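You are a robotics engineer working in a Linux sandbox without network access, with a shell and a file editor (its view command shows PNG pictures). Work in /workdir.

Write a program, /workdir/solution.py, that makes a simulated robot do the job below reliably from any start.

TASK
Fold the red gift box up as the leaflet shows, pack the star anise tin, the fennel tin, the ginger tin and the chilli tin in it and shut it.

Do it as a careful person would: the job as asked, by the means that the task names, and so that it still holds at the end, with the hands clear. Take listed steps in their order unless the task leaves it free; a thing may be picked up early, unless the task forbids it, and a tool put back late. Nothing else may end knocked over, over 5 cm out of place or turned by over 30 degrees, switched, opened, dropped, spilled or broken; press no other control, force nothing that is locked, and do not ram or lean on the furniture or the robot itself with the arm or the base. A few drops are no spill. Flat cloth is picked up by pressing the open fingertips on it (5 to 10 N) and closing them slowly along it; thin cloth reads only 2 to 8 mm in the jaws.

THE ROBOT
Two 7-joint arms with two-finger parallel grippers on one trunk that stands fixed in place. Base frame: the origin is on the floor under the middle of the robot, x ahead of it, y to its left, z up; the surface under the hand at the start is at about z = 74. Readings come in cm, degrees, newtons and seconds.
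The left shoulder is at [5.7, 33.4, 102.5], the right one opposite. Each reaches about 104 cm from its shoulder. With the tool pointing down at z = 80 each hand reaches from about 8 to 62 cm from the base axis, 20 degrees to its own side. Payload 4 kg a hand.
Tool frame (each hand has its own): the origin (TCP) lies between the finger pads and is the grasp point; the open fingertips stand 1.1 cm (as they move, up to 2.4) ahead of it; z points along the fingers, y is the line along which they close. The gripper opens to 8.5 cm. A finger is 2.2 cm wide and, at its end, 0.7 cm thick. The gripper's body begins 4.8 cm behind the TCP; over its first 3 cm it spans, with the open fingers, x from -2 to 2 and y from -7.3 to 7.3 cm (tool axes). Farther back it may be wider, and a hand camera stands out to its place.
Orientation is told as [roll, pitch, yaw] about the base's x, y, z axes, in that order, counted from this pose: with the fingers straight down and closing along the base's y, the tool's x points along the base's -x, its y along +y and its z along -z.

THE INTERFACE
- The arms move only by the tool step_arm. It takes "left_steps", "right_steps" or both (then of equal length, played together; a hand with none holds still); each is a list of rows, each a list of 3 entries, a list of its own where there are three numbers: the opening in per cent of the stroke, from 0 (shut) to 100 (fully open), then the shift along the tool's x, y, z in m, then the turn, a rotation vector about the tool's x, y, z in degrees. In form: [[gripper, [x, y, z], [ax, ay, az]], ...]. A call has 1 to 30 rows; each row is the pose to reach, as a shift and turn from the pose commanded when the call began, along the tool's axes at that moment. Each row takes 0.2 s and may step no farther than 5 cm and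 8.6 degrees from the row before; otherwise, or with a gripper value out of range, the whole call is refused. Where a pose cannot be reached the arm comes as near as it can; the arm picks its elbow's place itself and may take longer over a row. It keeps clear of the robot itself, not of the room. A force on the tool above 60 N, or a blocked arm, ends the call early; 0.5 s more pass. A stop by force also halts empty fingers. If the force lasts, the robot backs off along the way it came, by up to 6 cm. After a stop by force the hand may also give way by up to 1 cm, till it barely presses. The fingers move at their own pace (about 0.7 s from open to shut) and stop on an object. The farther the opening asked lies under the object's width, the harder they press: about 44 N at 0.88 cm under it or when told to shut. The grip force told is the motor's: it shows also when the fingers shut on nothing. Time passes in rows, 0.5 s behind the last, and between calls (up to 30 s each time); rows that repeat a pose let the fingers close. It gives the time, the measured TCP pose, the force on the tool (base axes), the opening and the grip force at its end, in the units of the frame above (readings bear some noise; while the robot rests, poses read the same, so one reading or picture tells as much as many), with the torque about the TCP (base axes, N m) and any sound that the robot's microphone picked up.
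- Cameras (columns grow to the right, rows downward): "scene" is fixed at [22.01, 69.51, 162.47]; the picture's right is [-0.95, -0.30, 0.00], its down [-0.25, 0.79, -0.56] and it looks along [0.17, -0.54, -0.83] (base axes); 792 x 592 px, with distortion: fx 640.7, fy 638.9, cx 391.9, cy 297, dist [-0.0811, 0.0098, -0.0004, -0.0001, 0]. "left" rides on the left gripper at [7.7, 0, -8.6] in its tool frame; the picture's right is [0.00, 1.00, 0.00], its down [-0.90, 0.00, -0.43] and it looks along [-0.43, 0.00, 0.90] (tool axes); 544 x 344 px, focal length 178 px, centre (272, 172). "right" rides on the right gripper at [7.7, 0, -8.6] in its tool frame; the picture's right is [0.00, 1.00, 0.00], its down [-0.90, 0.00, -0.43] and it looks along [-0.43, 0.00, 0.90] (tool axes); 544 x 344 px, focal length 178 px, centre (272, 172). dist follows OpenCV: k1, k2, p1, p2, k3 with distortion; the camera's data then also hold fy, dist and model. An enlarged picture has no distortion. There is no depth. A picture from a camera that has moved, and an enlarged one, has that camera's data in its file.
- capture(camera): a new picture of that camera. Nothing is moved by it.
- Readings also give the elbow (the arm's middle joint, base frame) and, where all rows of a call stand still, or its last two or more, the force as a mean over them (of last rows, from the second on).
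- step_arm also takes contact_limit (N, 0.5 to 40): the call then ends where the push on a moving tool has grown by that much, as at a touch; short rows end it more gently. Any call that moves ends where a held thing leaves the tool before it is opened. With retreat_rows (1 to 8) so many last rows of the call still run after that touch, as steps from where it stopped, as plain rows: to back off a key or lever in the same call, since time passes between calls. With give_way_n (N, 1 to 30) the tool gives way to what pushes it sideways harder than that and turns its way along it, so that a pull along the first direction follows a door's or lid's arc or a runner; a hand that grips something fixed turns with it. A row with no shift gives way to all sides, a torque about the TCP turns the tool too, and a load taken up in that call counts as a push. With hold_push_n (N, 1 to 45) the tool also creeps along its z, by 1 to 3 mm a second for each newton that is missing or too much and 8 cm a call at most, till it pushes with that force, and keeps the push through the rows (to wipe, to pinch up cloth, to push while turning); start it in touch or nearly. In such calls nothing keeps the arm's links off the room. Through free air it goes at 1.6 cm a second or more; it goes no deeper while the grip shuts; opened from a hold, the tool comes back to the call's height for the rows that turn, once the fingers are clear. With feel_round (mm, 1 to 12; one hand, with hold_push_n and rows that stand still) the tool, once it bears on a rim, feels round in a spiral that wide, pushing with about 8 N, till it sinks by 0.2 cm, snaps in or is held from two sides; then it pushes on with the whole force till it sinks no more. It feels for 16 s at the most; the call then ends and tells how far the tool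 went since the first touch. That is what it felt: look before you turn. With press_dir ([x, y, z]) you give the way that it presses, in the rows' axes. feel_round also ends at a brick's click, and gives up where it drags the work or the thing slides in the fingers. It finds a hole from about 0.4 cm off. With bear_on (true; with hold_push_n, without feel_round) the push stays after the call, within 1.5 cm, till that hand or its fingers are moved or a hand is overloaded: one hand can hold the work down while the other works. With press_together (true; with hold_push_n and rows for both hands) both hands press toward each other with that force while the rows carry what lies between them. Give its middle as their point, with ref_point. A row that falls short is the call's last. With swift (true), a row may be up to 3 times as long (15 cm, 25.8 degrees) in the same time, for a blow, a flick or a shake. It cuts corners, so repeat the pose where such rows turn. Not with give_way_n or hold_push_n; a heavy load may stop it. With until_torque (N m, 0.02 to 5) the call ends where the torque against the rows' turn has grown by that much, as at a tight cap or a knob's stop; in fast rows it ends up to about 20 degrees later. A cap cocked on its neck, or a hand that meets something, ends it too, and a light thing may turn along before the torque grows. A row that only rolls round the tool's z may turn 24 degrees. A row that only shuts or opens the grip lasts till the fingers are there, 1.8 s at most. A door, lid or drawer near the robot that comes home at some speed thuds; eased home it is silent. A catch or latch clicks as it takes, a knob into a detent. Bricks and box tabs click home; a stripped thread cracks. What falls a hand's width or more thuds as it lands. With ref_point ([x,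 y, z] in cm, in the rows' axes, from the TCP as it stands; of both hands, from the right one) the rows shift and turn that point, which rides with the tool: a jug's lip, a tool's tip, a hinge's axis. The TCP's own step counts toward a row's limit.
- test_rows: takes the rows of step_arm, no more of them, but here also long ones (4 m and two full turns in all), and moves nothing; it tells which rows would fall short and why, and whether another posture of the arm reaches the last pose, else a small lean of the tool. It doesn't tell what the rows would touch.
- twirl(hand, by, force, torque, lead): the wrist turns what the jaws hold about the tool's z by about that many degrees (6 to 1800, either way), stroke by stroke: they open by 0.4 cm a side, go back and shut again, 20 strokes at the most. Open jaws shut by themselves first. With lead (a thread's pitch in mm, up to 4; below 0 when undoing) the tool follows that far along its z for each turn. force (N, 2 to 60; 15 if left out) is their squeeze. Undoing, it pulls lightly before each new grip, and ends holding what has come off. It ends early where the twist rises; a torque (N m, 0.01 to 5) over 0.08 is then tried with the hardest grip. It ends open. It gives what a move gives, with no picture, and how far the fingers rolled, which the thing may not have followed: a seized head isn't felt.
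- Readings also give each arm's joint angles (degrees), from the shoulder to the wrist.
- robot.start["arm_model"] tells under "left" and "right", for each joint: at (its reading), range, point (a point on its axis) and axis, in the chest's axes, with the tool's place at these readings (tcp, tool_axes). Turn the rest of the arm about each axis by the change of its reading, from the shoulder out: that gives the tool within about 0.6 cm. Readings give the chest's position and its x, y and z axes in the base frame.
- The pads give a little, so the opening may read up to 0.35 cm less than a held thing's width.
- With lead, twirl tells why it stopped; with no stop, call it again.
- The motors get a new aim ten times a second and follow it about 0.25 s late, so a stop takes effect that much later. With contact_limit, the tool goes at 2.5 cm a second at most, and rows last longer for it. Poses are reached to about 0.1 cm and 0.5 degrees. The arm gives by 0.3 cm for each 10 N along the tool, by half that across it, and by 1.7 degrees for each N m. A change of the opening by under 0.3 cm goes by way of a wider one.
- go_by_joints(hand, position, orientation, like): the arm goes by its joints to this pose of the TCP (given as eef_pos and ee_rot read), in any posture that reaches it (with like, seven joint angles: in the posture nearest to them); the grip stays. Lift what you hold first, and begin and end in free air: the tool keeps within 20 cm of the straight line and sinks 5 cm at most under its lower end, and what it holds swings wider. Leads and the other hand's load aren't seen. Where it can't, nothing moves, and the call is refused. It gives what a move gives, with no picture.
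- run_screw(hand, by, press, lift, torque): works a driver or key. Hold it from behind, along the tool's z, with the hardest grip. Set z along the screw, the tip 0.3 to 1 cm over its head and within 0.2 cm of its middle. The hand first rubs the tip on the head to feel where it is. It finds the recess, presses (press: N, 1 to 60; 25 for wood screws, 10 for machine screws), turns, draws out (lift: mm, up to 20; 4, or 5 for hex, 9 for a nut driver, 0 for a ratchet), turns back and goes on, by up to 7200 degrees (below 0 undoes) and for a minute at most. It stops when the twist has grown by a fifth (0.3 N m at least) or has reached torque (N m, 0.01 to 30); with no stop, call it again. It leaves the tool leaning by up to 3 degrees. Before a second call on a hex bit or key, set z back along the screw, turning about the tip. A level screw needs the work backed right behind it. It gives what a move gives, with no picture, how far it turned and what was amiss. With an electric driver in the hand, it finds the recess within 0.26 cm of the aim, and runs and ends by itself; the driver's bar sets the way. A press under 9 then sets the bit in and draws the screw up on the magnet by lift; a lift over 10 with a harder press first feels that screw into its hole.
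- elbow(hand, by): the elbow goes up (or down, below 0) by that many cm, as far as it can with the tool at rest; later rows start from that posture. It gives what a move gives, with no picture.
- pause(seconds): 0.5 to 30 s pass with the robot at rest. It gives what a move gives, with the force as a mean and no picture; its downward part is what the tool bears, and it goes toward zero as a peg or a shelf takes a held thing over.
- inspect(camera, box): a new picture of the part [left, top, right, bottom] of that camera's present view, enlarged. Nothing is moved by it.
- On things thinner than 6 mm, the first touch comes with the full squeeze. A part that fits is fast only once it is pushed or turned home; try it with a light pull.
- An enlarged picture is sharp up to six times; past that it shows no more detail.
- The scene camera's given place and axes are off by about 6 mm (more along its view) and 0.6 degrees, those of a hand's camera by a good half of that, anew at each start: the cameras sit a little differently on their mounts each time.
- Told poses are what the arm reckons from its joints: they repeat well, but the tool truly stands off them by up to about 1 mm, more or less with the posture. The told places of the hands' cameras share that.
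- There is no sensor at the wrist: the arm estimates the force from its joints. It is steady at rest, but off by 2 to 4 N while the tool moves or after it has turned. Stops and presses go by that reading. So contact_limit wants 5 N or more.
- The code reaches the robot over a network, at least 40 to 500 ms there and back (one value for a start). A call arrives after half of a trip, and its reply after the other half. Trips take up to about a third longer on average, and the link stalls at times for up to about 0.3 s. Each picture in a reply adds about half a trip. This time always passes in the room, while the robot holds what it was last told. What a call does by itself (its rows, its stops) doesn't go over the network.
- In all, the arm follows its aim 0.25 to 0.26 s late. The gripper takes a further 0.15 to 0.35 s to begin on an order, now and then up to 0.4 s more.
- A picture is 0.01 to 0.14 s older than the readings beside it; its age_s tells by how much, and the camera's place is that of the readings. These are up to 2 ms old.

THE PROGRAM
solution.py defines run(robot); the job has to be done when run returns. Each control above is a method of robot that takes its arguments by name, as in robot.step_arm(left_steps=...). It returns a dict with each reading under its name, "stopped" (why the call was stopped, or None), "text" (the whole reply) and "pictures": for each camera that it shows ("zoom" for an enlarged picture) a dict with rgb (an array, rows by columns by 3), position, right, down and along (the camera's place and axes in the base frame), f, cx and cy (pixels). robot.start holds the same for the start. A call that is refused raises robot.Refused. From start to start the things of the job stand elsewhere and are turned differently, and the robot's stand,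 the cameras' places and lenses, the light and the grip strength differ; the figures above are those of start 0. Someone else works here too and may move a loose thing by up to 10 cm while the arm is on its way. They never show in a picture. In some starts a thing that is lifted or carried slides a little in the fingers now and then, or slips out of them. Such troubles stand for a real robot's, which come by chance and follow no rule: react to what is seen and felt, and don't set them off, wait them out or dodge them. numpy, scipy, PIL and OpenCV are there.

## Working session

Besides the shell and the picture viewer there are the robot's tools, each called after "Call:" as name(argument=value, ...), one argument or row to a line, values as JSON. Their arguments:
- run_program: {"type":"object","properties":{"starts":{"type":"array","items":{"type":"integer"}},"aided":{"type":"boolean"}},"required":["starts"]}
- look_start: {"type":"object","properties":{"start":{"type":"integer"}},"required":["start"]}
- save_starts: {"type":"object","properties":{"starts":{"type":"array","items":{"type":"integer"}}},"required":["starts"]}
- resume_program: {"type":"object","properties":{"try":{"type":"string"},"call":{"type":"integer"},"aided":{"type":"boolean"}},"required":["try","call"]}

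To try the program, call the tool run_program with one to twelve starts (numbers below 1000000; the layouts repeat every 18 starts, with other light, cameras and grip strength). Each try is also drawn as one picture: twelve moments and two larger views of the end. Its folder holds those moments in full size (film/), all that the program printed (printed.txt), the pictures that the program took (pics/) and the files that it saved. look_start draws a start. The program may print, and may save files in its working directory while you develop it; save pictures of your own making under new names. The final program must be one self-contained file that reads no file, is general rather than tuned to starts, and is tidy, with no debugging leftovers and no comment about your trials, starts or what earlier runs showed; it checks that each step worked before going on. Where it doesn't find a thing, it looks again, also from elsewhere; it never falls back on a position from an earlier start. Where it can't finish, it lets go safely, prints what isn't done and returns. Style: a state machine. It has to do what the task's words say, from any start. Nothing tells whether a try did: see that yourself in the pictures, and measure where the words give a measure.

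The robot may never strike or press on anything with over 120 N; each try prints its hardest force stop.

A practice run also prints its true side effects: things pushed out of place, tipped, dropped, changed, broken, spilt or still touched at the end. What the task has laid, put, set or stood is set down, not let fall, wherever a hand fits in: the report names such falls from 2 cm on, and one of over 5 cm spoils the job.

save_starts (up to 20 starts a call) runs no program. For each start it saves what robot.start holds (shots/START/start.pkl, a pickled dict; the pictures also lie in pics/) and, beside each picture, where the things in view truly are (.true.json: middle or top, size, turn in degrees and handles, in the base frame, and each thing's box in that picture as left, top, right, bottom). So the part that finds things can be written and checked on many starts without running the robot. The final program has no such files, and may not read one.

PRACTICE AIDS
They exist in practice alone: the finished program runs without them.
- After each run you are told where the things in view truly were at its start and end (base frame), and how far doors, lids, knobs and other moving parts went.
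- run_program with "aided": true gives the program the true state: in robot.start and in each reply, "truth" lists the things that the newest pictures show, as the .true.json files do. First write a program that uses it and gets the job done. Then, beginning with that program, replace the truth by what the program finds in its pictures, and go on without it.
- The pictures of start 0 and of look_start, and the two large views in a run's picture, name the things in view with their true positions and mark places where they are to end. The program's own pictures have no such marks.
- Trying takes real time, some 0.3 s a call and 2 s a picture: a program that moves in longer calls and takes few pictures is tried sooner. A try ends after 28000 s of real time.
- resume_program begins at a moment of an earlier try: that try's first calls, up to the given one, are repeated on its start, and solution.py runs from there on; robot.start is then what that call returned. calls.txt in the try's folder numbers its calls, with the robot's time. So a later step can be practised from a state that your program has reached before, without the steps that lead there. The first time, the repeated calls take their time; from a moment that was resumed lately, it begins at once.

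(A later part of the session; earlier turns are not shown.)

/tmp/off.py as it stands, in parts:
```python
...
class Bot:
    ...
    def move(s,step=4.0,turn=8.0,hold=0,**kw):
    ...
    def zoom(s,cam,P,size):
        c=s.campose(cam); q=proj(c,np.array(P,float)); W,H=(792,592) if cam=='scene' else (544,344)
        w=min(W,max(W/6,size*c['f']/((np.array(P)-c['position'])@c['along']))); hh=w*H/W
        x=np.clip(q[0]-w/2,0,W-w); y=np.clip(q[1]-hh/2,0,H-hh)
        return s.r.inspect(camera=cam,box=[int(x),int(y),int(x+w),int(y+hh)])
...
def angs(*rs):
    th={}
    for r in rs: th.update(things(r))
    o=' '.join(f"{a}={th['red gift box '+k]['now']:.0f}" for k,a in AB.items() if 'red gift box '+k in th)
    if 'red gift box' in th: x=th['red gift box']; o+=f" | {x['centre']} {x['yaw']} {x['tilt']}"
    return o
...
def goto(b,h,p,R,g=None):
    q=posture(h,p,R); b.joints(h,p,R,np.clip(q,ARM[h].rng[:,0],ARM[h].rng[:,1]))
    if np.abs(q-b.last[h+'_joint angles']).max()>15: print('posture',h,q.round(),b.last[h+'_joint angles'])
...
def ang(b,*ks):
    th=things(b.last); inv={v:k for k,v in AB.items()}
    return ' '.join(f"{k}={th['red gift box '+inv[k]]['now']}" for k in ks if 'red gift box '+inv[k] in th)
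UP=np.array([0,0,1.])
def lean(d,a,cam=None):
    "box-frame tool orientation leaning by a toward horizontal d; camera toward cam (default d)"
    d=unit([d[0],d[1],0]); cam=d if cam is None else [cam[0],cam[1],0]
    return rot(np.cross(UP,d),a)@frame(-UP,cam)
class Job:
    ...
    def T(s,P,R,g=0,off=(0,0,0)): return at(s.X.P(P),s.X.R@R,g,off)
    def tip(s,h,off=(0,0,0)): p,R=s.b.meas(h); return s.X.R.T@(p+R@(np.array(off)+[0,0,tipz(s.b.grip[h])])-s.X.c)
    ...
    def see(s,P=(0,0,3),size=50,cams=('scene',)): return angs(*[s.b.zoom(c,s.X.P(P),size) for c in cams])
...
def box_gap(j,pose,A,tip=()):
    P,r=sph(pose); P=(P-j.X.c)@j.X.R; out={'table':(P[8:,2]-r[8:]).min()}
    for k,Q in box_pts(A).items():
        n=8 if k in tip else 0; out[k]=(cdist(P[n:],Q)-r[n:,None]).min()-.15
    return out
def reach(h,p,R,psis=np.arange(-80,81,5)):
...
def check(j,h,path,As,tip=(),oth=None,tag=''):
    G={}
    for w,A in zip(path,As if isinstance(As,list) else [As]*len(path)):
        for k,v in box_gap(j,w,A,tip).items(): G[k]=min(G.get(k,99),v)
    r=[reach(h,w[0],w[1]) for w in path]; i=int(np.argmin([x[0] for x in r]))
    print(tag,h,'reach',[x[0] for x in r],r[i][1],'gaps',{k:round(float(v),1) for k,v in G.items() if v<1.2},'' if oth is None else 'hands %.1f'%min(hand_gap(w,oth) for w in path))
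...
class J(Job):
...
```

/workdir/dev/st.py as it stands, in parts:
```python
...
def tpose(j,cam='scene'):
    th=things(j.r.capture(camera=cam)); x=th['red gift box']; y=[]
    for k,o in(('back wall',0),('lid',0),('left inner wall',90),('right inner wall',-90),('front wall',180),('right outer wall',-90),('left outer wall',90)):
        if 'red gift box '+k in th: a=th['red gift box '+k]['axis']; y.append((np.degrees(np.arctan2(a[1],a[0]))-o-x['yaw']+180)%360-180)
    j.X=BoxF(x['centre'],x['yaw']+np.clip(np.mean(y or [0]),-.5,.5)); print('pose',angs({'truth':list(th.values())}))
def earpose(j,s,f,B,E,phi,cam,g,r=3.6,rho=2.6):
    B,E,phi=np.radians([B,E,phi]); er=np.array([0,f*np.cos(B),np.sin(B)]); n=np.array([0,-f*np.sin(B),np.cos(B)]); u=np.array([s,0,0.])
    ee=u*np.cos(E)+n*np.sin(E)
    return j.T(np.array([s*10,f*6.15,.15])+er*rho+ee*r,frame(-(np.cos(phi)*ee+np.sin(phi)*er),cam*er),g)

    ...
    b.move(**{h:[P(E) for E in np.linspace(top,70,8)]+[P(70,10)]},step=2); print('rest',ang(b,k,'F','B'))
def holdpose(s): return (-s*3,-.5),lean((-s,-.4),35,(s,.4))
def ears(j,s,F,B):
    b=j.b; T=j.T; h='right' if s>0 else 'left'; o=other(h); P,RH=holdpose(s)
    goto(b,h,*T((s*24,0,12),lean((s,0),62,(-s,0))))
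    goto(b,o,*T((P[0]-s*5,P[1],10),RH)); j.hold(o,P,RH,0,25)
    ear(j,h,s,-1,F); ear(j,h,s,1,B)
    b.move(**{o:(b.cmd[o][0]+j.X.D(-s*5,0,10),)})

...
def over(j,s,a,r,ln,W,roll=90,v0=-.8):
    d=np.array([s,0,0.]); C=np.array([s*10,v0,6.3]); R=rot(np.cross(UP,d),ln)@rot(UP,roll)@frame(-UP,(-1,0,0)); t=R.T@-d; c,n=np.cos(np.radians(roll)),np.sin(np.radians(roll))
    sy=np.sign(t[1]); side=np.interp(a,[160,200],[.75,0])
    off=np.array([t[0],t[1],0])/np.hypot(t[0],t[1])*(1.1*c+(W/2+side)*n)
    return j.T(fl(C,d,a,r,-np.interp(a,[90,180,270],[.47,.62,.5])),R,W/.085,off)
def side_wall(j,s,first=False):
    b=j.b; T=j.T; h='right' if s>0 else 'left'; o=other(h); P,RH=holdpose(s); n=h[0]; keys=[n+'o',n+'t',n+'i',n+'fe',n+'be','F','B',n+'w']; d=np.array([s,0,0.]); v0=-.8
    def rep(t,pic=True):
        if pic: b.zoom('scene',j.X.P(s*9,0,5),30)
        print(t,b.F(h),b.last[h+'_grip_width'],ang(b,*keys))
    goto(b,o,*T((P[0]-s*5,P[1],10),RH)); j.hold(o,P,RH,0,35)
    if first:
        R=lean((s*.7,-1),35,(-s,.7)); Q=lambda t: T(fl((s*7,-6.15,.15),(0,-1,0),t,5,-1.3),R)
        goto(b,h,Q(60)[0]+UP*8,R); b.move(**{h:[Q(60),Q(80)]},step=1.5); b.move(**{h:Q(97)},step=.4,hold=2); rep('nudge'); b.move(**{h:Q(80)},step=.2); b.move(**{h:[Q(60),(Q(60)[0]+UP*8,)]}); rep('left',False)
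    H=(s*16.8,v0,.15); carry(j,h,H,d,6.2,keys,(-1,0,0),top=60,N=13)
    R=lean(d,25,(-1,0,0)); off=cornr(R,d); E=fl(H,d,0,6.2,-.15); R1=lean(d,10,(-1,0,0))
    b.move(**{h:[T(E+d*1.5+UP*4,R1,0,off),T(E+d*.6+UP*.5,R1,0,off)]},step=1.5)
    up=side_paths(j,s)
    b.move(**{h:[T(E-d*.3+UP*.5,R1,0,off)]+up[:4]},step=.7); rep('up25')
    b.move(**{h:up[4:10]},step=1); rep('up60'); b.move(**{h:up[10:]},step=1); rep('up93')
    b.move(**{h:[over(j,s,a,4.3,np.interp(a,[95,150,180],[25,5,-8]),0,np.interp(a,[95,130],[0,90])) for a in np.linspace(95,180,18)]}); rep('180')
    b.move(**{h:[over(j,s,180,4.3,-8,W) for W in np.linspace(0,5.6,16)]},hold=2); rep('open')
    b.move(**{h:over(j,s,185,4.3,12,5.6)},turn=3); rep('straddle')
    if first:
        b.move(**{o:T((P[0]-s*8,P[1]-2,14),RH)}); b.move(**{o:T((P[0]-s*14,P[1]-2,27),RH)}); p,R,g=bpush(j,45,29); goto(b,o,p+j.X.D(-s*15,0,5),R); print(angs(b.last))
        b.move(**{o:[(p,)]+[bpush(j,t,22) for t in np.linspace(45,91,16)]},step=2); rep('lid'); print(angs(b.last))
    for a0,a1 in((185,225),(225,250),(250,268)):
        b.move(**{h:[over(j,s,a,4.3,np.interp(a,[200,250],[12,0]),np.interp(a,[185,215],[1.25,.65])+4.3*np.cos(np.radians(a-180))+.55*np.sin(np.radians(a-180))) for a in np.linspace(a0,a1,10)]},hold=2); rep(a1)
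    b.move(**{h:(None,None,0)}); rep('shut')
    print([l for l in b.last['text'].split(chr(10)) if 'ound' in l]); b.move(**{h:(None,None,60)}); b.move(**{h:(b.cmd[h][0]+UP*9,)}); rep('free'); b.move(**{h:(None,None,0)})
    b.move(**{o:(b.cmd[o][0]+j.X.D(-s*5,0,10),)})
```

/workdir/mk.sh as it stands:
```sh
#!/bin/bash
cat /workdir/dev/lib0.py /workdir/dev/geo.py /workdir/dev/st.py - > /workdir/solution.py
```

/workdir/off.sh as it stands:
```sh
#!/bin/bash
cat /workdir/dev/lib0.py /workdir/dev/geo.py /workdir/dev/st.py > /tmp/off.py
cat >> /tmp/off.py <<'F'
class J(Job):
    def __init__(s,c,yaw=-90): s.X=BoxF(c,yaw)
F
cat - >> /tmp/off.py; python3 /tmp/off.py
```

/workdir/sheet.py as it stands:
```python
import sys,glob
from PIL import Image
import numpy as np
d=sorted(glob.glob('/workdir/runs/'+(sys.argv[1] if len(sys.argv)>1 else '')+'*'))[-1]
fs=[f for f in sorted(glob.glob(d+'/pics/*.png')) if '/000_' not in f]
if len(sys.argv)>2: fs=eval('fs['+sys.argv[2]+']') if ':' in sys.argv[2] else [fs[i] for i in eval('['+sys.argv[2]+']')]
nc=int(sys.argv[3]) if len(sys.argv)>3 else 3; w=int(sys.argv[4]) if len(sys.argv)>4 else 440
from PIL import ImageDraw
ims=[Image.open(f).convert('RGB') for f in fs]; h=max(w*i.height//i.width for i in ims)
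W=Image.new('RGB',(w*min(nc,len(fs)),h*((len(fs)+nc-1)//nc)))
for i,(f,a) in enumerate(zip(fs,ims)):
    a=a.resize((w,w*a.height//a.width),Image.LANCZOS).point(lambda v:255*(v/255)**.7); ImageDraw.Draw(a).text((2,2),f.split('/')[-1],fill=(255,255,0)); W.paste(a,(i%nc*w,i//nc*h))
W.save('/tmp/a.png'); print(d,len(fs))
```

View /tmp/a.png

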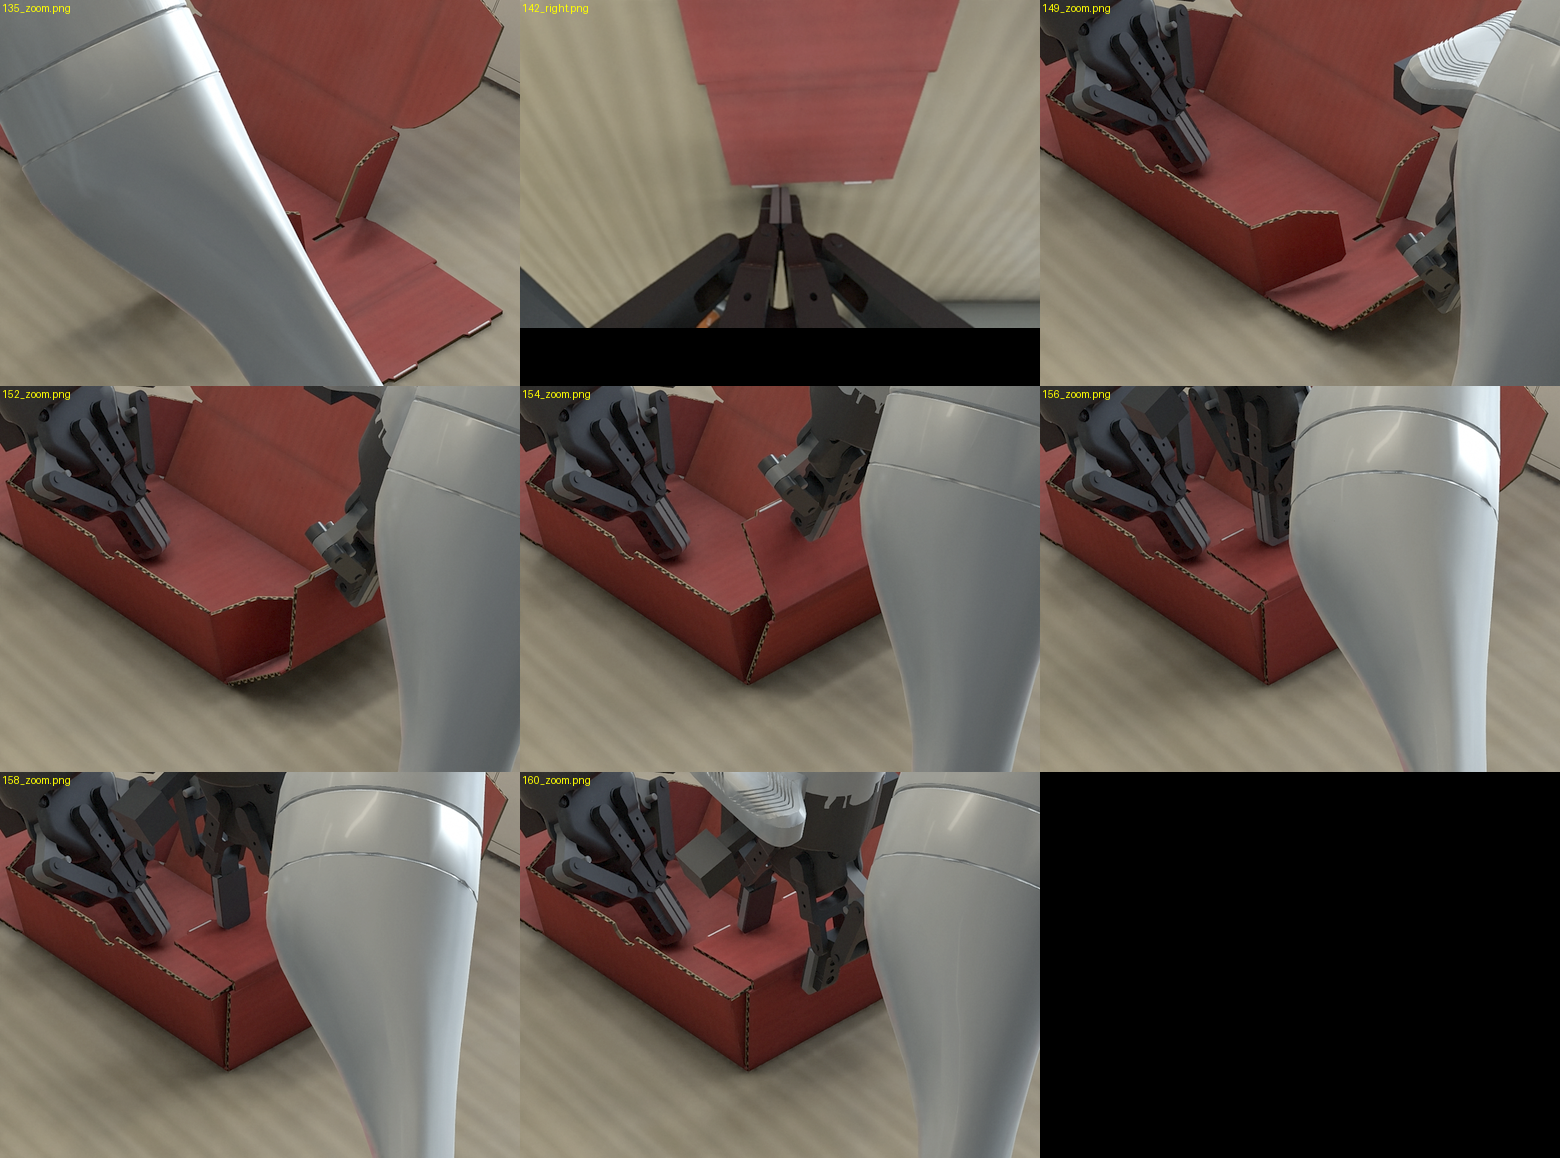

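```bash
cd /workdir; sed -n 44,60p runs/024_start2/calls.txt | tr '\n' ';'; ./off.sh <<'E'
j=J((44,22))
for F in (78,84,90):
    P,RH=holdpose(1); print(F,round(box_gap(j,j.T((P[0],P[1],.3),RH),dict(F=F,B=60))['F'],2))
E
./mk.sh <<'E'
def run(robot):
    j=Job(robot,(36.0,22.1),-90); b=j.b; T=j.T
    P=lambda B,E,g,r=2.3,phi=23: earpose(j,-1,1,B,E,phi,1,g,r,2.3)
    E=lambda B: np.interp(B,[0,90,160],[45,0,-35])
    def Q(B): p,R,g=P(B,E(B),0); return p+UP*np.interp(B,[30,90],[0,.15]),R,g
    for i in range(4):
        b.last=robot.pause(seconds=30); print(b.F('left'),b.last['left_ft_torque'],b.last['left_grip_width'])
    print(j.see(cams=('scene','right')))
    b.move(left=[Q(B) for B in np.linspace(140,88,12)[1:]],hold=2); print(b.F('left')); b.move(left=(None,None,30)); b.move(left=P(88,E(88),30,11)); b.move(left=(None,None,0)); print(j.see(cams=('scene','right','left')))
    b.last=robot.pause(seconds=30);print(j.see(cams=('scene','right','left')))
E
```

```text
44 111.7 s step_arm;45 113.5 s step_arm;46 123.4 s go_by_joints;47 125.0 s step_arm;48 126.8 s step_arm;49 130.6 s step_arm;50 133.9 s step_arm;51 135.3 s step_arm;52 135.4 s capture;53 139.9 s step_arm;54 142.3 s step_arm;55 145.2 s step_arm;56 146.6 s step_arm;57 147.8 s step_arm;58 149.2 s step_arm;59 150.6 s step_arm;60 154.7 s go_by_joints;78 0.16
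84 -0.46
90 -0.78
```

Call:
resume_program(
  try="024_start2",
  call=54,
  aided=true,
)

```text
start 2: the program ran to its end; ended at 305 s after 18 calls; force stops 0; side effects: gift box right inner is still touched; picture: runs/025_start2/film.png
truly, at the start (base frame, cm): red gift box middle [33.5, 16.3, 74.1], turned -82.0 degrees; star anise tin middle [32.7, -30.1, 76.0], turned -170.0 degrees; red gift box inside top [33.9, 16.3, 74.3], turned -82.0 degrees; fennel tin middle [38.6, -25.1, 76.0], turned -145.0 degrees; ginger tin middle [27.6, -24.2, 76.0], turned -120.0 degrees; chilli tin middle [33.6, -19.2, 76.0], turned -95.0 degrees; red gift box right lid wing middle [53.3, 7.5, 74.1], turned to 0.0 degrees (shut 90.0, open 0.0); red gift box right back ear middle [44.3, 5.0, 74.1], turned to 0.0 degrees (shut 90.0, open 0.0); red gift box lid middle [51.6, 18.9, 74.1], turned to -0.0 degrees (shut 90.0, open 0.0); red gift box tuck flap middle [60.2, 20.1, 74.1], turned to -0.0 degrees (shut 90.0, open 0.0); red gift box back wall middle [42.6, 17.6, 74.1], turned to -0.0 degrees (shut 90.0, open 0.0); leaflet middle [77.8, 21.2, 87.3], turned -85.0 degrees; red t-shirt middle [63.8, -33.2, 78.8], its own corners (two of the hem, then the upper outer ends) [[73.2, -32.4, 74.7], [62.8, -35.1, 74.6], [71.9, -20.3, 75.6], [70.7, -39.2, 74.5]], the middle of its top edge [52.8, -30.0, 74.9], 12% lying open; red gift box right outer wall middle [35.4, 3.0, 74.1], turned to 0.0 degrees (shut 90.0, open 0.0); red gift box right wall top middle [35.9, -0.3, 74.1], turned to 0.0 degrees (shut 90.0, open 0.0); spice tray middle [33.1, -24.6, 74.6], turned -140.0 degrees
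truly, at the end (base frame, cm): red gift box middle [36.1, 22.2, 74.2], turned -90.0 degrees; star anise tin middle [32.7, -30.1, 76.0], turned -170.0 degrees; red gift box inside top [36.5, 22.2, 74.3], turned -90.0 degrees; fennel tin middle [38.6, -25.1, 76.0], turned -145.0 degrees; ginger tin middle [27.6, -24.2, 76.0], turned -120.0 degrees; chilli tin middle [33.6, -19.2, 76.0], turned -95.0 degrees; red gift box right inner wall middle [36.1, 2.1, 74.1], turned to 0.5 degrees (shut 90.0, open 0.0); red gift box right wall top middle [36.1, 5.5, 74.1], turned to -0.4 degrees (shut 90.0, open 0.0); red gift box right outer wall middle [36.1, 8.8, 74.2], turned to -0.0 degrees (shut 90.0, open 0.0); red gift box left inner wall middle [36.0, 42.4, 74.2], turned to -0.0 degrees (shut 90.0, open 0.0); red gift box left wall top middle [36.0, 39.0, 74.2], turned to -0.0 degrees (shut 90.0, open 0.0); red gift box left back ear middle [42.6, 35.0, 77.0], turned to 1.1 degrees (shut 90.0, open 0.0); red gift box right back ear middle [42.8, 9.5, 77.0], turned to -0.9 degrees (shut 90.0, open 0.0); red gift box left outer wall middle [36.0, 35.6, 74.2], turned to 0.0 degrees (shut 90.0, open 0.0); red gift box right front ear middle [28.0, 10.3, 77.0], turned to -44.6 degrees (shut 90.0, open 0.0); red gift box left lid wing middle [44.2, 33.7, 86.2], turned to 0.2 degrees (shut 90.0, open 0.0)
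truly, parts that move: red gift box right lid wing turns from 90 (shut) to 0 (open) degrees: 0 at the start, 0 to 0.2 on the way, 0.2 at the end; red gift box right back ear turns from 90 (shut) to 0 (open) degrees: 0 at the start, -6.8 to 0.1 on the way, -0.9 at the end; red gift box lid turns from 90 (shut) to 0 (open) degrees: -0 at the start, -0.1 to 0.1 on the way, 0 at the end; red gift box tuck flap turns from 90 (shut) to 0 (open) degrees: -0 at the start, -0 to -0 on the way, 0 at the end; red gift box back wall turns from 90 (shut) to 0 (open) degrees: -0 at the start, -0.1 to 0.6 on the way, 0 at the end; red gift box right outer wall turns from 90 (shut) to 0 (open) degrees: 0 at the start, 0 to 0.4 on the way, -0 at the end; red gift box right wall top turns from 90 (shut) to 0 (open) degrees: 0 at the start, -0.5 to 0 on the way, -0.4 at the end; red gift box front wall turns from 90 (shut) to 0 (open) degrees: 0 at the start, 0 to 160.9 on the way, 88.9 at the end
[0.74 1.43 1.27] [-0.07, -0.08, 0.07] 0.31
[0.91 1.58 1.25] [-0.09, 0.17, 0.15] 0.31
[0.91 1.65 1.39] [-0.15, 0.07, 0.02] 0.31
[0.84 1.73 1.31] [-0.03, 0.14, -0.02] 0.31
lbe=-25 rbe=-7 lo=-0 lt=-0 li=-0 ro=0 rt=-0 ri=0 lw=0 rw=0 | [36.1, 22.2, 74.2] -90.0 0
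[-0.36  7.66  0.57]
rfe=-45 lbe=1 rbe=-1 lo=0 lt=-0 li=-0 ro=-0 rt=-0 ri=0 lw=0 | [36.1, 22.2, 74.2] -90.0 0
rfe=-45 lbe=1 rbe=-1 lo=0 lt=-0 li=-0 ro=-0 rt=-0 ri=0 lw=0 | [36.1, 22.2, 74.2] -90.0 0
```

```bash
cd /workdir
grep -n capture runs/024_start2/calls.txt | tr '\n' ';'
python3 - <<'E'
import re
s=open('dev/st.py').read()
s=s.replace("def holdpose(s): return (-s*3,-.5),lean((-s,-.4),35,(s,.4))","def holdpose(s): return (-s*3,0),lean((-s,0),33,(s,0))")
a=s.index("    if first:\n        R=lean((s*.7"); b=s.index("    H=(s*16.8")
s=s[:a]+s[b:]
a=s.index("        b.move(**{o:T((P[0]-s*8"); b=s.index("    for a0,a1 in((185")
s=s[:a]+"""        Q=lambda B,g,out=0: earpose(j,-s,1,B,72,50,1,g,3.4+out*.643,2.6+out*.766)
        b.move(**{o:T((P[0]-s*4,P[1]-1,10),RH)}); b.move(**{o:Q(B0,35,8)}); b.move(**{o:Q(B0,35)},step=1.5); b.move(**{o:(None,None,0)}); print('w',b.last[o+'_grip_width'])
        b.move(**{o:[Q(B,0) for B in np.linspace(B0,89,8)]},hold=1); rep('ear'); print(b.F(o),angs(b.last))
"""+s[b:]
s=s.replace("def side_wall(j,s,first=False):","def side_wall(j,s,first=False,B0=61):")
s=s.replace("rep('free'); b.move(**{h:(None,None,0)})\n","rep('free'); b.move(**{h:(None,None,0)})\n    if first: b.move(**{o:(None,None,35)}); b.move(**{o:Q(89,35,9)}); b.move(**{o:(None,None,0)}); return\n")
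open('dev/st.py','w').write(s)
E
./off.sh <<'E'
for c in((44,22),(40,22),(46,18)):
  j=J(c); print(c)
  for s,o in((1,'left'),(-1,'right')):
    P,RH=holdpose(s); check(j,o,[j.T((P[0],P[1],.3),RH)],dict(F=90,B=86,lfe=70,lbe=70,rfe=90,rbe=90,ro=90,rt=90,ri=90),('base',))
  Q=lambda B,g,out=0: earpose(j,-1,1,B,72,50,1,g,3.4+out*.643,2.6+out*.766)
  A=lambda B: dict(F=90,B=B,lfe=70,lbe=72)
  check(j,'left',[Q(61,35,8),Q(61,35),Q(89,0),Q(89,35,9)],[A(61),A(61),A(89),A(89)],('lbe',),over(j,1,185,4.3,12,5.6))
E
```

```text
8:8 20.9 s capture;21:21 65.7 s capture;30:30 80.2 s capture;37:37 95.8 s capture;52:52 135.4 s capture;64:64 161.5 s capture;74:74 179.8 s capture;80:80 200.1 s capture;84:84 212.1 s capture;93:93 236.6 s capture;97:97 248.6 s capture;101:101 258.9 s capture;114:114 290.7 s capture;(44, 22)
 left reach [27] [-25.  46. -14. 117. -42.  34. 143. -10.] gaps {'base': 1.0, 'F': 0.5, 'B': 0.8, 'L': 0.2, 'lw': 0.8} 
 right reach [51] [ 38.  52.  -6.  94. -60.  22. 104.   5.] gaps {'base': 1.0, 'F': 0.5, 'B': 0.8, 'L': 0.2, 'rfe': 0.8, 'rbe': 0.8, 'ro': 0.7, 'rt': 0.2, 'ri': 0.2, 'rw': 0.8} 
 left reach [29, 26, -4, -10] [ -20.   24.   11.  155. -126.   42.  173.    5.] gaps {'lfe': 0.2, 'lbe': -0.1} hands 10.5
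(40, 22)
 left reach [20] [-32.  46. -21. 125. -39.  27. 143. -15.] gaps {'base': 1.0, 'F': 0.5, 'B': 0.8, 'L': 0.2, 'lw': 0.8} 
 right reach [45] [ 49.  50.   7. 100. -82.  28. 118.  -5.] gaps {'base': 1.0, 'F': 0.5, 'B': 0.8, 'L': 0.2, 'rfe': 0.8, 'rbe': 0.8, 'ro': 0.7, 'rt': 0.2, 'ri': 0.2, 'rw': 0.8} 
 left reach [22, 19, -12, -16] [ -36.   24.    0.  161. -130.   42. -174.    0.] gaps {'lfe': 0.2, 'lbe': -0.1} hands 10.5
(46, 18)
 left reach [30] [-14.  46.  -7. 115. -51.  36. 145.  -5.] gaps {'base': 1.0, 'F': 0.5, 'B': 0.8, 'L': 0.2, 'lw': 0.8} 
 right reach [49] [ 37.  51.   0.  96. -68.  28. 113.   0.] gaps {'base': 1.0, 'F': 0.5, 'B': 0.8, 'L': 0.2, 'rfe': 0.8, 'rbe': 0.8, 'ro': 0.7, 'rt': 0.2, 'ri': 0.2, 'rw': 0.8} 
 left reach [31, 29, -2, -9] [ -14.   24.   -0.  154. -146.   37.  177.    0.] gaps {'lfe': 0.2, 'lbe': -0.1} hands 10.5
```

```bash
cd /workdir; ./off.sh <<'E'
for x in(40,46,52):
 for y in(8,14,22,28,34):
  j=J((x,y)); o=[]
  for s,h in((-1,'left'),(1,'right')):
    W=[over(j,s,a,4.3,np.interp(a,[95,150,180],[25,5,-8]),0,np.interp(a,[95,130],[0,90])) for a in (95,130,180)]+[over(j,s,185,4.3,12,5.6),over(j,s,265,4.3,0,1.5)]
    r=[reach(h,w[0],w[1]) for w in W]; o.append(h[0]+' strad '+' '.join(f"{a}({b[7]:.0f})" if b is not None else 'X' for a,b in r))
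    r=[reach(h,*earpose(j,s,1,B,72,72,-1,0,3.4,2.6)[:2]) for B in(61,89)]; o.append(' ear '+' '.join(f"{a}({b[7]:.0f})" if b is not None else 'X' for a,b in r))
  print((x,y),*o)
E
```

```text
(40, 8) l strad 20(0) 23(-20) 34(0) 20(20) 23(-5)  ear 41(45) 11(0) r strad 26(5) 36(20) 55(15) 34(15) 41(5)  ear 45(55) 27(0)
(40, 14) l strad 21(0) 21(15) 28(0) 19(5) 20(-5)  ear 40(30) 8(0) r strad 32(-5) 44(15) 54(5) 42(15) 50(10)  ear 45(55) 36(0)
(40, 22) l strad 25(5) 22(5) 22(0) 19(5) 17(10)  ear 40(25) 8(0) r strad 41(5) 56(20) 44(0) 54(15) 63(20)  ear 43(50) 49(0)
(40, 28) l strad 30(5) 24(0) 20(-10) 22(0) 18(10)  ear 42(20) 10(0) r strad 50(-5) 64(25) 30(-5) 65(25) 57(10)  ear 40(45) 60(10)
(40, 34) l strad 37(-5) 28(0) 19(-10) 26(-5) 20(10)  ear 46(15) 14(5) r strad 60(0) 53(10) X 55(10) 41(0)  ear 25(10) 61(15)
(46, 8) l strad 31(-5) 33(-30) 43(-15) 31(-25) 33(-15)  ear 37(45) 21(5) r strad 37(0) 46(25) 53(15) 43(30) 50(15)  ear 38(60) 36(5)
(46, 14) l strad 32(-5) 31(-35) 37(-10) 29(20) 30(-20)  ear 41(40) 19(0) r strad 42(-5) 53(30) 49(5) 51(25) 58(25)  ear 37(55) 44(5)
(46, 22) l strad 36(0) 32(20) 32(-15) 30(10) 28(-20)  ear 46(35) 18(5) r strad 51(-5) 61(35) 38(0) 63(35) 58(20)  ear 35(50) 56(15)
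(46, 28) l strad 40(5) 34(15) 30(-25) 32(10) 28(20)  ear 48(30) 20(5) r strad 59(5) 55(30) 11(5) 58(25) 47(0)  ear 25(25) 65(30)
(46, 34) l strad 46(5) 38(10) 30(-25) 36(5) 31(15)  ear 49(25) 24(5) r strad 65(5) 42(0) X 45(5) 28(0)  ear X 52(20)
(52, 8) l strad 42(5) 43(-50) 52(-30) 41(-40) 44(-35)  ear 31(50) 32(10) r strad 48(-5) 56(45) 47(15) 54(40) 57(35)  ear 30(65) 45(15)
(52, 14) l strad 43(5) 41(-55) 48(-30) 39(50) 41(-35)  ear 35(40) 30(5) r strad 53(-5) 55(45) 43(5) 60(45) 56(30)  ear 29(60) 52(25)
(52, 22) l strad 47(-5) 42(40) 43(-35) 40(35) 38(45)  ear 40(35) 30(0) r strad 62(-5) 54(35) 20(0) 57(40) 48(15)  ear 20(30) 61(40)
(52, 28) l strad 51(5) 44(35) 41(-40) 43(25) 39(35)  ear 42(30) 31(5) r strad 64(5) 43(20) X 46(20) 33(0)  ear X 55(35)
(52, 34) l strad 53(-15) 48(30) 40(-55) 46(25) 42(30)  ear 43(25) 35(-5) r strad 54(0) 26(0) X 30(-5) 1(-5)  ear X 41(10)
```

```bash
cd /workdir; python3 - <<'E'
s=open('dev/st.py').read()
s=s.replace("earpose(j,-s,1,B,72,50,1,g,3.4+out*.643,2.6+out*.766)","earpose(j,-s,1,B,72,76,-1,g,3.6+out*.242,2.8+out*.97)")
s=s.replace("b.move(**{o:Q(B0,35,8)});","b.move(**{o:(None,None,35)}); goto(b,o,*Q(B0,35,8));")
open('dev/st.py','w').write(s)
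E
./mk.sh <<'E'
def run(robot):
    j=Job(robot,(44.0,22.1),-90); b=j.b; T=j.T
    ears(j,-1,87,62); ears(j,1,87,62); tpose(j)
    side_wall(j,1,True); tpose(j)
E
```

```text
(no output)
```

Call:
resume_program(
  try="024_start2",
  call=74,
  aided=true,
)

```text
start 2: the program ran to its end; ended at 352 s after 75 calls; force stops 0; side effects: none; picture: runs/026_start2/film.png
truly, at the start (base frame, cm): red gift box middle [33.5, 16.3, 74.1], turned -82.0 degrees; star anise tin middle [32.7, -30.1, 76.0], turned -170.0 degrees; red gift box inside top [33.9, 16.3, 74.3], turned -82.0 degrees; fennel tin middle [38.6, -25.1, 76.0], turned -145.0 degrees; ginger tin middle [27.6, -24.2, 76.0], turned -120.0 degrees; chilli tin middle [33.6, -19.2, 76.0], turned -95.0 degrees; red gift box right lid wing middle [53.3, 7.5, 74.1], turned to 0.0 degrees (shut 90.0, open 0.0); red gift box right back ear middle [44.3, 5.0, 74.1], turned to 0.0 degrees (shut 90.0, open 0.0); red gift box lid middle [51.6, 18.9, 74.1], turned to -0.0 degrees (shut 90.0, open 0.0); red gift box tuck flap middle [60.2, 20.1, 74.1], turned to -0.0 degrees (shut 90.0, open 0.0); red gift box back wall middle [42.6, 17.6, 74.1], turned to -0.0 degrees (shut 90.0, open 0.0); leaflet middle [77.8, 21.2, 87.3], turned -85.0 degrees; red t-shirt middle [63.8, -33.2, 78.8], its own corners (two of the hem, then the upper outer ends) [[73.2, -32.4, 74.7], [62.8, -35.1, 74.6], [71.9, -20.3, 75.6], [70.7, -39.2, 74.5]], the middle of its top edge [52.8, -30.0, 74.9], 12% lying open; red gift box right outer wall middle [35.4, 3.0, 74.1], turned to 0.0 degrees (shut 90.0, open 0.0); red gift box right wall top middle [35.9, -0.3, 74.1], turned to 0.0 degrees (shut 90.0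, open 0.0); spice tray middle [33.1, -24.6, 74.6], turned -140.0 degrees
truly, at the end (base frame, cm): red gift box middle [44.3, 21.9, 74.1], turned -89.0 degrees; star anise tin middle [32.7, -30.1, 76.0], turned -170.0 degrees; red gift box inside top [44.7, 21.9, 74.3], turned -89.0 degrees; fennel tin middle [38.6, -25.1, 76.0], turned -145.0 degrees; ginger tin middle [27.6, -24.2, 76.0], turned -120.0 degrees; chilli tin middle [33.6, -19.2, 76.0], turned -95.0 degrees; red gift box right inner wall middle [44.5, 10.2, 80.8], turned to 75.2 degrees (shut 90.0, open 0.0); red gift box right wall top middle [44.6, 7.6, 79.2], turned to 28.8 degrees (shut 90.0, open 0.0); red gift box right front ear middle [40.7, 11.4, 77.4], turned to 81.0 degrees (shut 90.0, open 0.0); red gift box left lid wing middle [55.2, 33.6, 85.3], turned to 0.2 degrees (shut 90.0, open 0.0); red gift box right outer wall middle [44.5, 9.6, 76.5], turned to 50.2 degrees (shut 90.0, open 0.0); red gift box left back ear middle [49.1, 33.0, 77.9], turned to 68.4 degrees (shut 90.0, open 0.0); red gift box left front ear middle [40.2, 32.6, 77.4], turned to 72.5 degrees (shut 90.0, open 0.0); red gift box right lid wing middle [55.7, 10.6, 85.3], turned to 0.2 degrees (shut 90.0, open 0.0); red gift box left outer wall middle [44.1, 35.3, 74.2], turned to 0.0 degrees (shut 90.0, open 0.0); red gift box left wall top middle [44.0, 38.7, 74.2], turned to 0.0 degrees (shut 90.0, open 0.0)
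truly, parts that move: red gift box right lid wing turns from 90 (shut) to 0 (open) degrees: 0 at the start, 0 to 0.2 on the way, 0.2 at the end; red gift box right back ear turns from 90 (shut) to 0 (open) degrees: 0 at the start, -4.5 to 132.6 on the way, 70.6 at the end; red gift box lid turns from 90 (shut) to 0 (open) degrees: -0 at the start, -0.2 to -0 on the way, -0.2 at the end; red gift box tuck flap turns from 90 (shut) to 0 (open) degrees: -0 at the start, -0 to -0 on the way, -0 at the end; red gift box back wall turns from 90 (shut) to 0 (open) degrees: -0 at the start, -0 to 61.6 on the way, 60.5 at the end; red gift box right outer wall turns from 90 (shut) to 0 (open) degrees: 0 at the start, -0.1 to 90.5 on the way, 50.2 at the end; red gift box right wall top turns from 90 (shut) to 0 (open) degrees: 0 at the start, -0.5 to 58.5 on the way, 28.8 at the end; red gift box right inner wall turns from 90 (shut) to 0 (open) degrees: 0.5 at the start, 0.3 to 131.5 on the way, 75.2 at the end
lfe [0.9 3.9 0.1] lfe=140.6 F=90.6 B=60.8
rest lfe=72.8 F=88.5 B=60.8
lbe [0.4 4.3 1. ] lbe=132.7 F=88.5 B=60.5
rest lbe=68.4 F=88.5 B=59.4
rfe [-1.7  2.4  5.5] rfe=141.9 F=91.2 B=59.4
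rest rfe=73.3 F=88.3 B=59.4
rbe [-1.9  0.8  3.3] rbe=132.6 F=88.3 B=61.6
rest rbe=70.6 F=88.3 B=59.8
pose F=88 lfe=73 lbe=68 rbe=71 lo=0 lt=0 ro=0 rt=-0 ri=0 lw=0 | [44.1, 22.1, 74.1] -90.0 0
edge [ 0.5 -3.4  5.8] [-0.    0.09 -0.02]
 more 0.73 [ 0.39 -9.99  7.36] [-0.    0.09 -0.02]
 more 0.87 [ -0.55 -11.54   7.5 ] [-0.01  0.09 -0.03]
top [  1.7 -11.9   1.9] ro=1.2 rt=2.3 ri=2.1 rfe=73.3 F=88.3 B=59.8
top [-1.4 -9.3 12.1] ro=-0.1 rt=6.0 ri=54.8 rfe=73.3 F=88.3 B=59.8
rest ro=0.1 rt=-0.1 ri=24.0 rfe=73.3 F=88.3 B=59.8
up25 [-0.7 -0.1  0.7] 0.0 ro=9.4 rt=5.6 ri=35.6 rfe=73.3 F=88.3 B=59.8
up60 [-1.3 -1.4  1.9] 0.0 ro=34.4 rt=10.0 ri=45.6 rfe=76.0 rbe=70.6 F=83.5 B=59.8
up93 [ 1.  -0.2  2.5] 0.0 ro=68.2 rt=10.0 ri=47.1 rfe=84.8 F=81.5 B=59.7
180 [-1.5  0.   5.9] 0.0 ro=90.5 rt=12.7 ri=77.4 rfe=91.0 F=81.5 B=59.6
open [-0.07 -0.1   3.99] 5.67 ro=87.5 rt=9.9 ri=84.7 rfe=89.0 F=81.5 B=59.9
straddle [-0.9  2.4  4.3] 5.67 ro=88.7 rt=8.5 ri=88.8 rfe=89.3 F=81.5 B=60.3
w 0.29
ear [-1.1  0.4  1.8] 5.67 ro=88.7 rt=8.4 ri=90.4 rfe=89.3
[ 0.4  0.6 -2.3] lfe=73 rfe=89 lbe=72 lo=0 lt=0 li=0 ro=89 rt=8 ri=90 lw=0 | [44.2, 22.1, 74.2] -90.0 0
225 [-1.91 -0.76  3.81] 4.11 ro=88.1 rt=9.4 ri=123.5 rfe=89.2 rw=0.2
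250 [-0.92  3.19  4.44] 2.76 ro=90.4 rt=20.3 ri=131.5 rfe=89.9
268 [-0.54  2.03  3.12] 1.4 ro=90.4 rt=48.9 ri=123.5 rfe=89.9
shut [-0.73  0.36  1.54] 0.91 ro=90.4 rt=58.5 ri=121.0 rfe=90.0
[]
free [-0.4  0.7  0.7] 5.04 ro=50.4 rt=28.8 ri=75.2 rfe=81.1
pose F=83 lfe=72 rfe=81 lbe=68 lo=0 lt=0 ro=50 rt=29 ri=75 lw=0 | [44.3, 21.9, 74.1] -89.0 0
```

```bash
cd /workdir; tail -14 runs/026_start2/calls.txt | tr '\n' ';'; python3 sheet.py 026 -7:-1 3 520; ./mk.sh <<'E'
def run(robot):
    j=Job(robot,(44.2,22.1),-90); b=j.b; T=j.T; s=1; h='right'; b.grip[h]=0
    keys=['ro','rt','ri','rfe','rbe','F','B']
    def rep(t,pic=True):
        if pic: b.zoom('scene',j.X.P(s*9,0,5),20)
        print(t,b.F(h),b.last[h+'_grip_width'],b.last[h+'_grip_force'],j.tip(h),ang(b,*keys))
    rep('0')
    for i in range(3):
        b.move(right=(b.cmd[h][0]-UP*.5,),step=.1,hold=1); rep(i,False)
    rep('end')
E
```

```text
136 336.3 s step_arm;137 336.4 s inspect;138 340.2 s step_arm;139 340.3 s inspect;140 342.6 s step_arm;141 342.7 s inspect;142 344.7 s step_arm;143 345.9 s step_arm;144 346.1 s inspect;145 347.6 s step_arm;146 349.0 s step_arm;147 350.2 s step_arm;148 351.4 s step_arm;149 351.5 s capture;/workdir/runs/026_start2 6
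```

View /tmp/a.png

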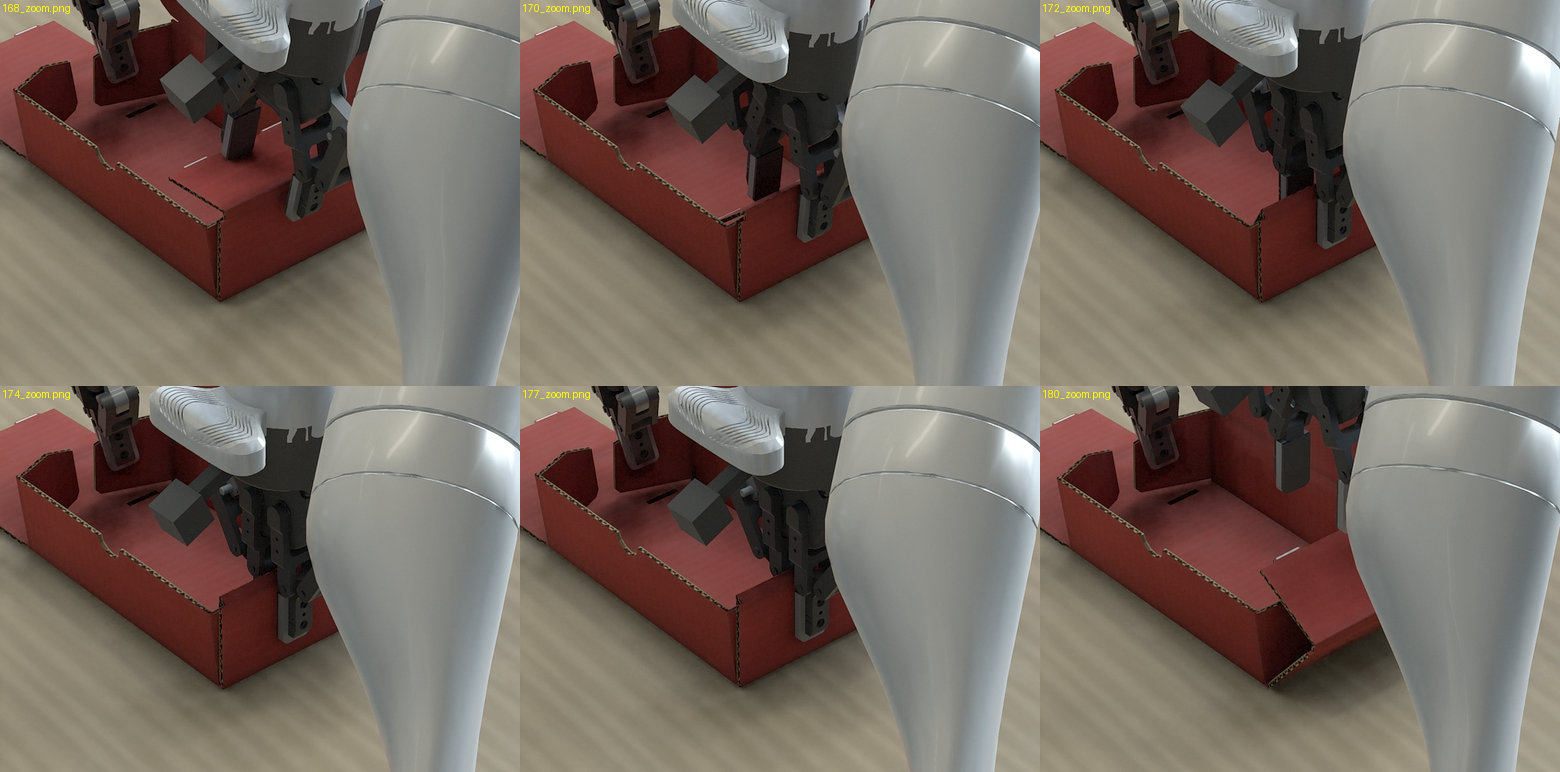

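Call:
resume_program(
  try="026_start2",
  call=140,
  aided=true,
)

```text
start 2: the program ran to its end; ended at 349 s after 6 calls; force stops 0; side effects: gift box left back ear is still touched; gift box right side is still touched; gift box right inner is still touched; picture: runs/027_start2/film.png
truly, at the start (base frame, cm): red gift box middle [33.5, 16.3, 74.1], turned -82.0 degrees; star anise tin middle [32.7, -30.1, 76.0], turned -170.0 degrees; red gift box inside top [33.9, 16.3, 74.3], turned -82.0 degrees; fennel tin middle [38.6, -25.1, 76.0], turned -145.0 degrees; ginger tin middle [27.6, -24.2, 76.0], turned -120.0 degrees; chilli tin middle [33.6, -19.2, 76.0], turned -95.0 degrees; red gift box right lid wing middle [53.3, 7.5, 74.1], turned to 0.0 degrees (shut 90.0, open 0.0); red gift box right back ear middle [44.3, 5.0, 74.1], turned to 0.0 degrees (shut 90.0, open 0.0); red gift box lid middle [51.6, 18.9, 74.1], turned to -0.0 degrees (shut 90.0, open 0.0); red gift box tuck flap middle [60.2, 20.1, 74.1], turned to -0.0 degrees (shut 90.0, open 0.0); red gift box back wall middle [42.6, 17.6, 74.1], turned to -0.0 degrees (shut 90.0, open 0.0); leaflet middle [77.8, 21.2, 87.3], turned -85.0 degrees; red t-shirt middle [63.8, -33.2, 78.8], its own corners (two of the hem, then the upper outer ends) [[73.2, -32.4, 74.7], [62.8, -35.1, 74.6], [71.9, -20.3, 75.6], [70.7, -39.2, 74.5]], the middle of its top edge [52.8, -30.0, 74.9], 12% lying open; red gift box right outer wall middle [35.4, 3.0, 74.1], turned to 0.0 degrees (shut 90.0, open 0.0); red gift box right wall top middle [35.9, -0.3, 74.1], turned to 0.0 degrees (shut 90.0, open 0.0); spice tray middle [33.1, -24.6, 74.6], turned -140.0 degrees
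truly, at the end (base frame, cm): red gift box middle [44.2, 22.1, 74.2], turned -90.0 degrees; star anise tin middle [32.7, -30.1, 76.0], turned -170.0 degrees; red gift box inside top [44.6, 22.1, 74.4], turned -90.0 degrees; fennel tin middle [38.6, -25.1, 76.0], turned -145.0 degrees; ginger tin middle [27.6, -24.2, 76.0], turned -120.0 degrees; chilli tin middle [33.6, -19.2, 76.0], turned -95.0 degrees; red gift box right inner wall middle [44.1, 12.4, 77.6], turned to 119.2 degrees (shut 90.0, open 0.0); red gift box right outer wall middle [44.1, 11.8, 77.2], turned to 90.4 degrees (shut 90.0, open 0.0); red gift box right wall top middle [44.1, 12.1, 80.4], turned to 60.4 degrees (shut 90.0, open 0.0); red gift box left back ear middle [47.8, 32.9, 77.2], turned to 72.6 degrees (shut 90.0, open 0.0); red gift box right front ear middle [40.4, 12.1, 77.4], turned to 90.0 degrees (shut 90.0, open 0.0); red gift box left outer wall middle [44.2, 35.5, 74.3], turned to 0.0 degrees (shut 90.0, open 0.0); red gift box left front ear middle [40.2, 32.9, 77.5], turned to 72.6 degrees (shut 90.0, open 0.0); red gift box left wall top middle [44.2, 38.9, 74.3], turned to 0.0 degrees (shut 90.0, open 0.0); red gift box left lid wing middle [50.6, 33.5, 86.5], turned to 0.2 degrees (shut 90.0, open 0.0); red gift box left inner wall middle [44.2, 42.2, 74.3], turned to 0.0 degrees (shut 90.0, open 0.0)
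truly, parts that move: red gift box right lid wing turns from 90 (shut) to 0 (open) degrees: 0 at the start, 0 to 0.2 on the way, 0.2 at the end; red gift box right back ear turns from 90 (shut) to 0 (open) degrees: 0 at the start, -0.9 to 132.6 on the way, 89.9 at the end; red gift box lid turns from 90 (shut) to 0 (open) degrees: -0 at the start, -0.2 to -0 on the way, -0.2 at the end; red gift box tuck flap turns from 90 (shut) to 0 (open) degrees: -0 at the start, -0 to -0 on the way, -0 at the end; red gift box back wall turns from 90 (shut) to 0 (open) degrees: -0 at the start, -0 to 61.6 on the way, 60.5 at the end; red gift box right outer wall turns from 90 (shut) to 0 (open) degrees: 0 at the start, -0.1 to 90.5 on the way, 90.4 at the end; red gift box right wall top turns from 90 (shut) to 0 (open) degrees: 0 at the start, -0.4 to 60.4 on the way, 60.4 at the end; red gift box left inner wall turns from 90 (shut) to 0 (open) degrees: -0 at the start, -0 to -0 on the way, 0 at the end
0 [-0.73  0.36  1.54] 0.91 20.0 [10.07 -0.85  1.97] ro=90.4 rt=58.5 ri=121.0 rfe=90.0 rbe=89.9
0 [-2.7 -2.6  8.7] 0.91 19.4 [10.07 -0.84  1.87] ro=90.4 rt=59.2 ri=120.3 rfe=90.0 rbe=89.9
1 [-4.9 -5.  16.8] 0.91 19.9 [10.05 -0.83  1.86] ro=90.4 rt=59.7 ri=119.8 rfe=90.0 rbe=90.0
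2 [-6.7 -7.9 25.3] 0.91 19.5 [10.04 -0.82  1.85] ro=90.4 rt=60.3 ri=119.2 rfe=90.0 rbe=89.9
end [-6.7 -7.9 25.3] 0.91 19.5 [10.04 -0.82  1.85] ro=90.4 rt=60.3 ri=119.2 rfe=90.0 rbe=89.9
```

```bash
cd /workdir; ./mk.sh <<'E'
def run(robot):
    j=Job(robot,(44.2,22.1),-90); b=j.b; T=j.T; s=1; h='right'; b.grip[h]=0
    keys=['ro','rt','ri','F','B']
    def rep(t,pic=True):
        if pic: b.zoom('scene',j.X.P(s*9,0,5),20)
        print(t,b.F(h),b.last[h+'_grip_width'],b.last[h+'_grip_force'],j.tip(h),ang(b,*keys))
    p0=b.cmd[h][0].copy()
    b.move(right=(p0-UP*1.5,),step=.2)
    for i in range(5):
        b.move(right=(b.cmd[h][0]-UP*.4,),step=.1,hold=1); rep(i,False)
        if b.F(h)[2]>45: break
    rep('end')
    b.move(right=(p0-UP*1.0,),step=.2); rep('back',False)
    for g in (5,7,9,10,11,12):
        b.move(right=(None,None,g),hold=2); rep(g,False)
E
```

```text
(no output)
```

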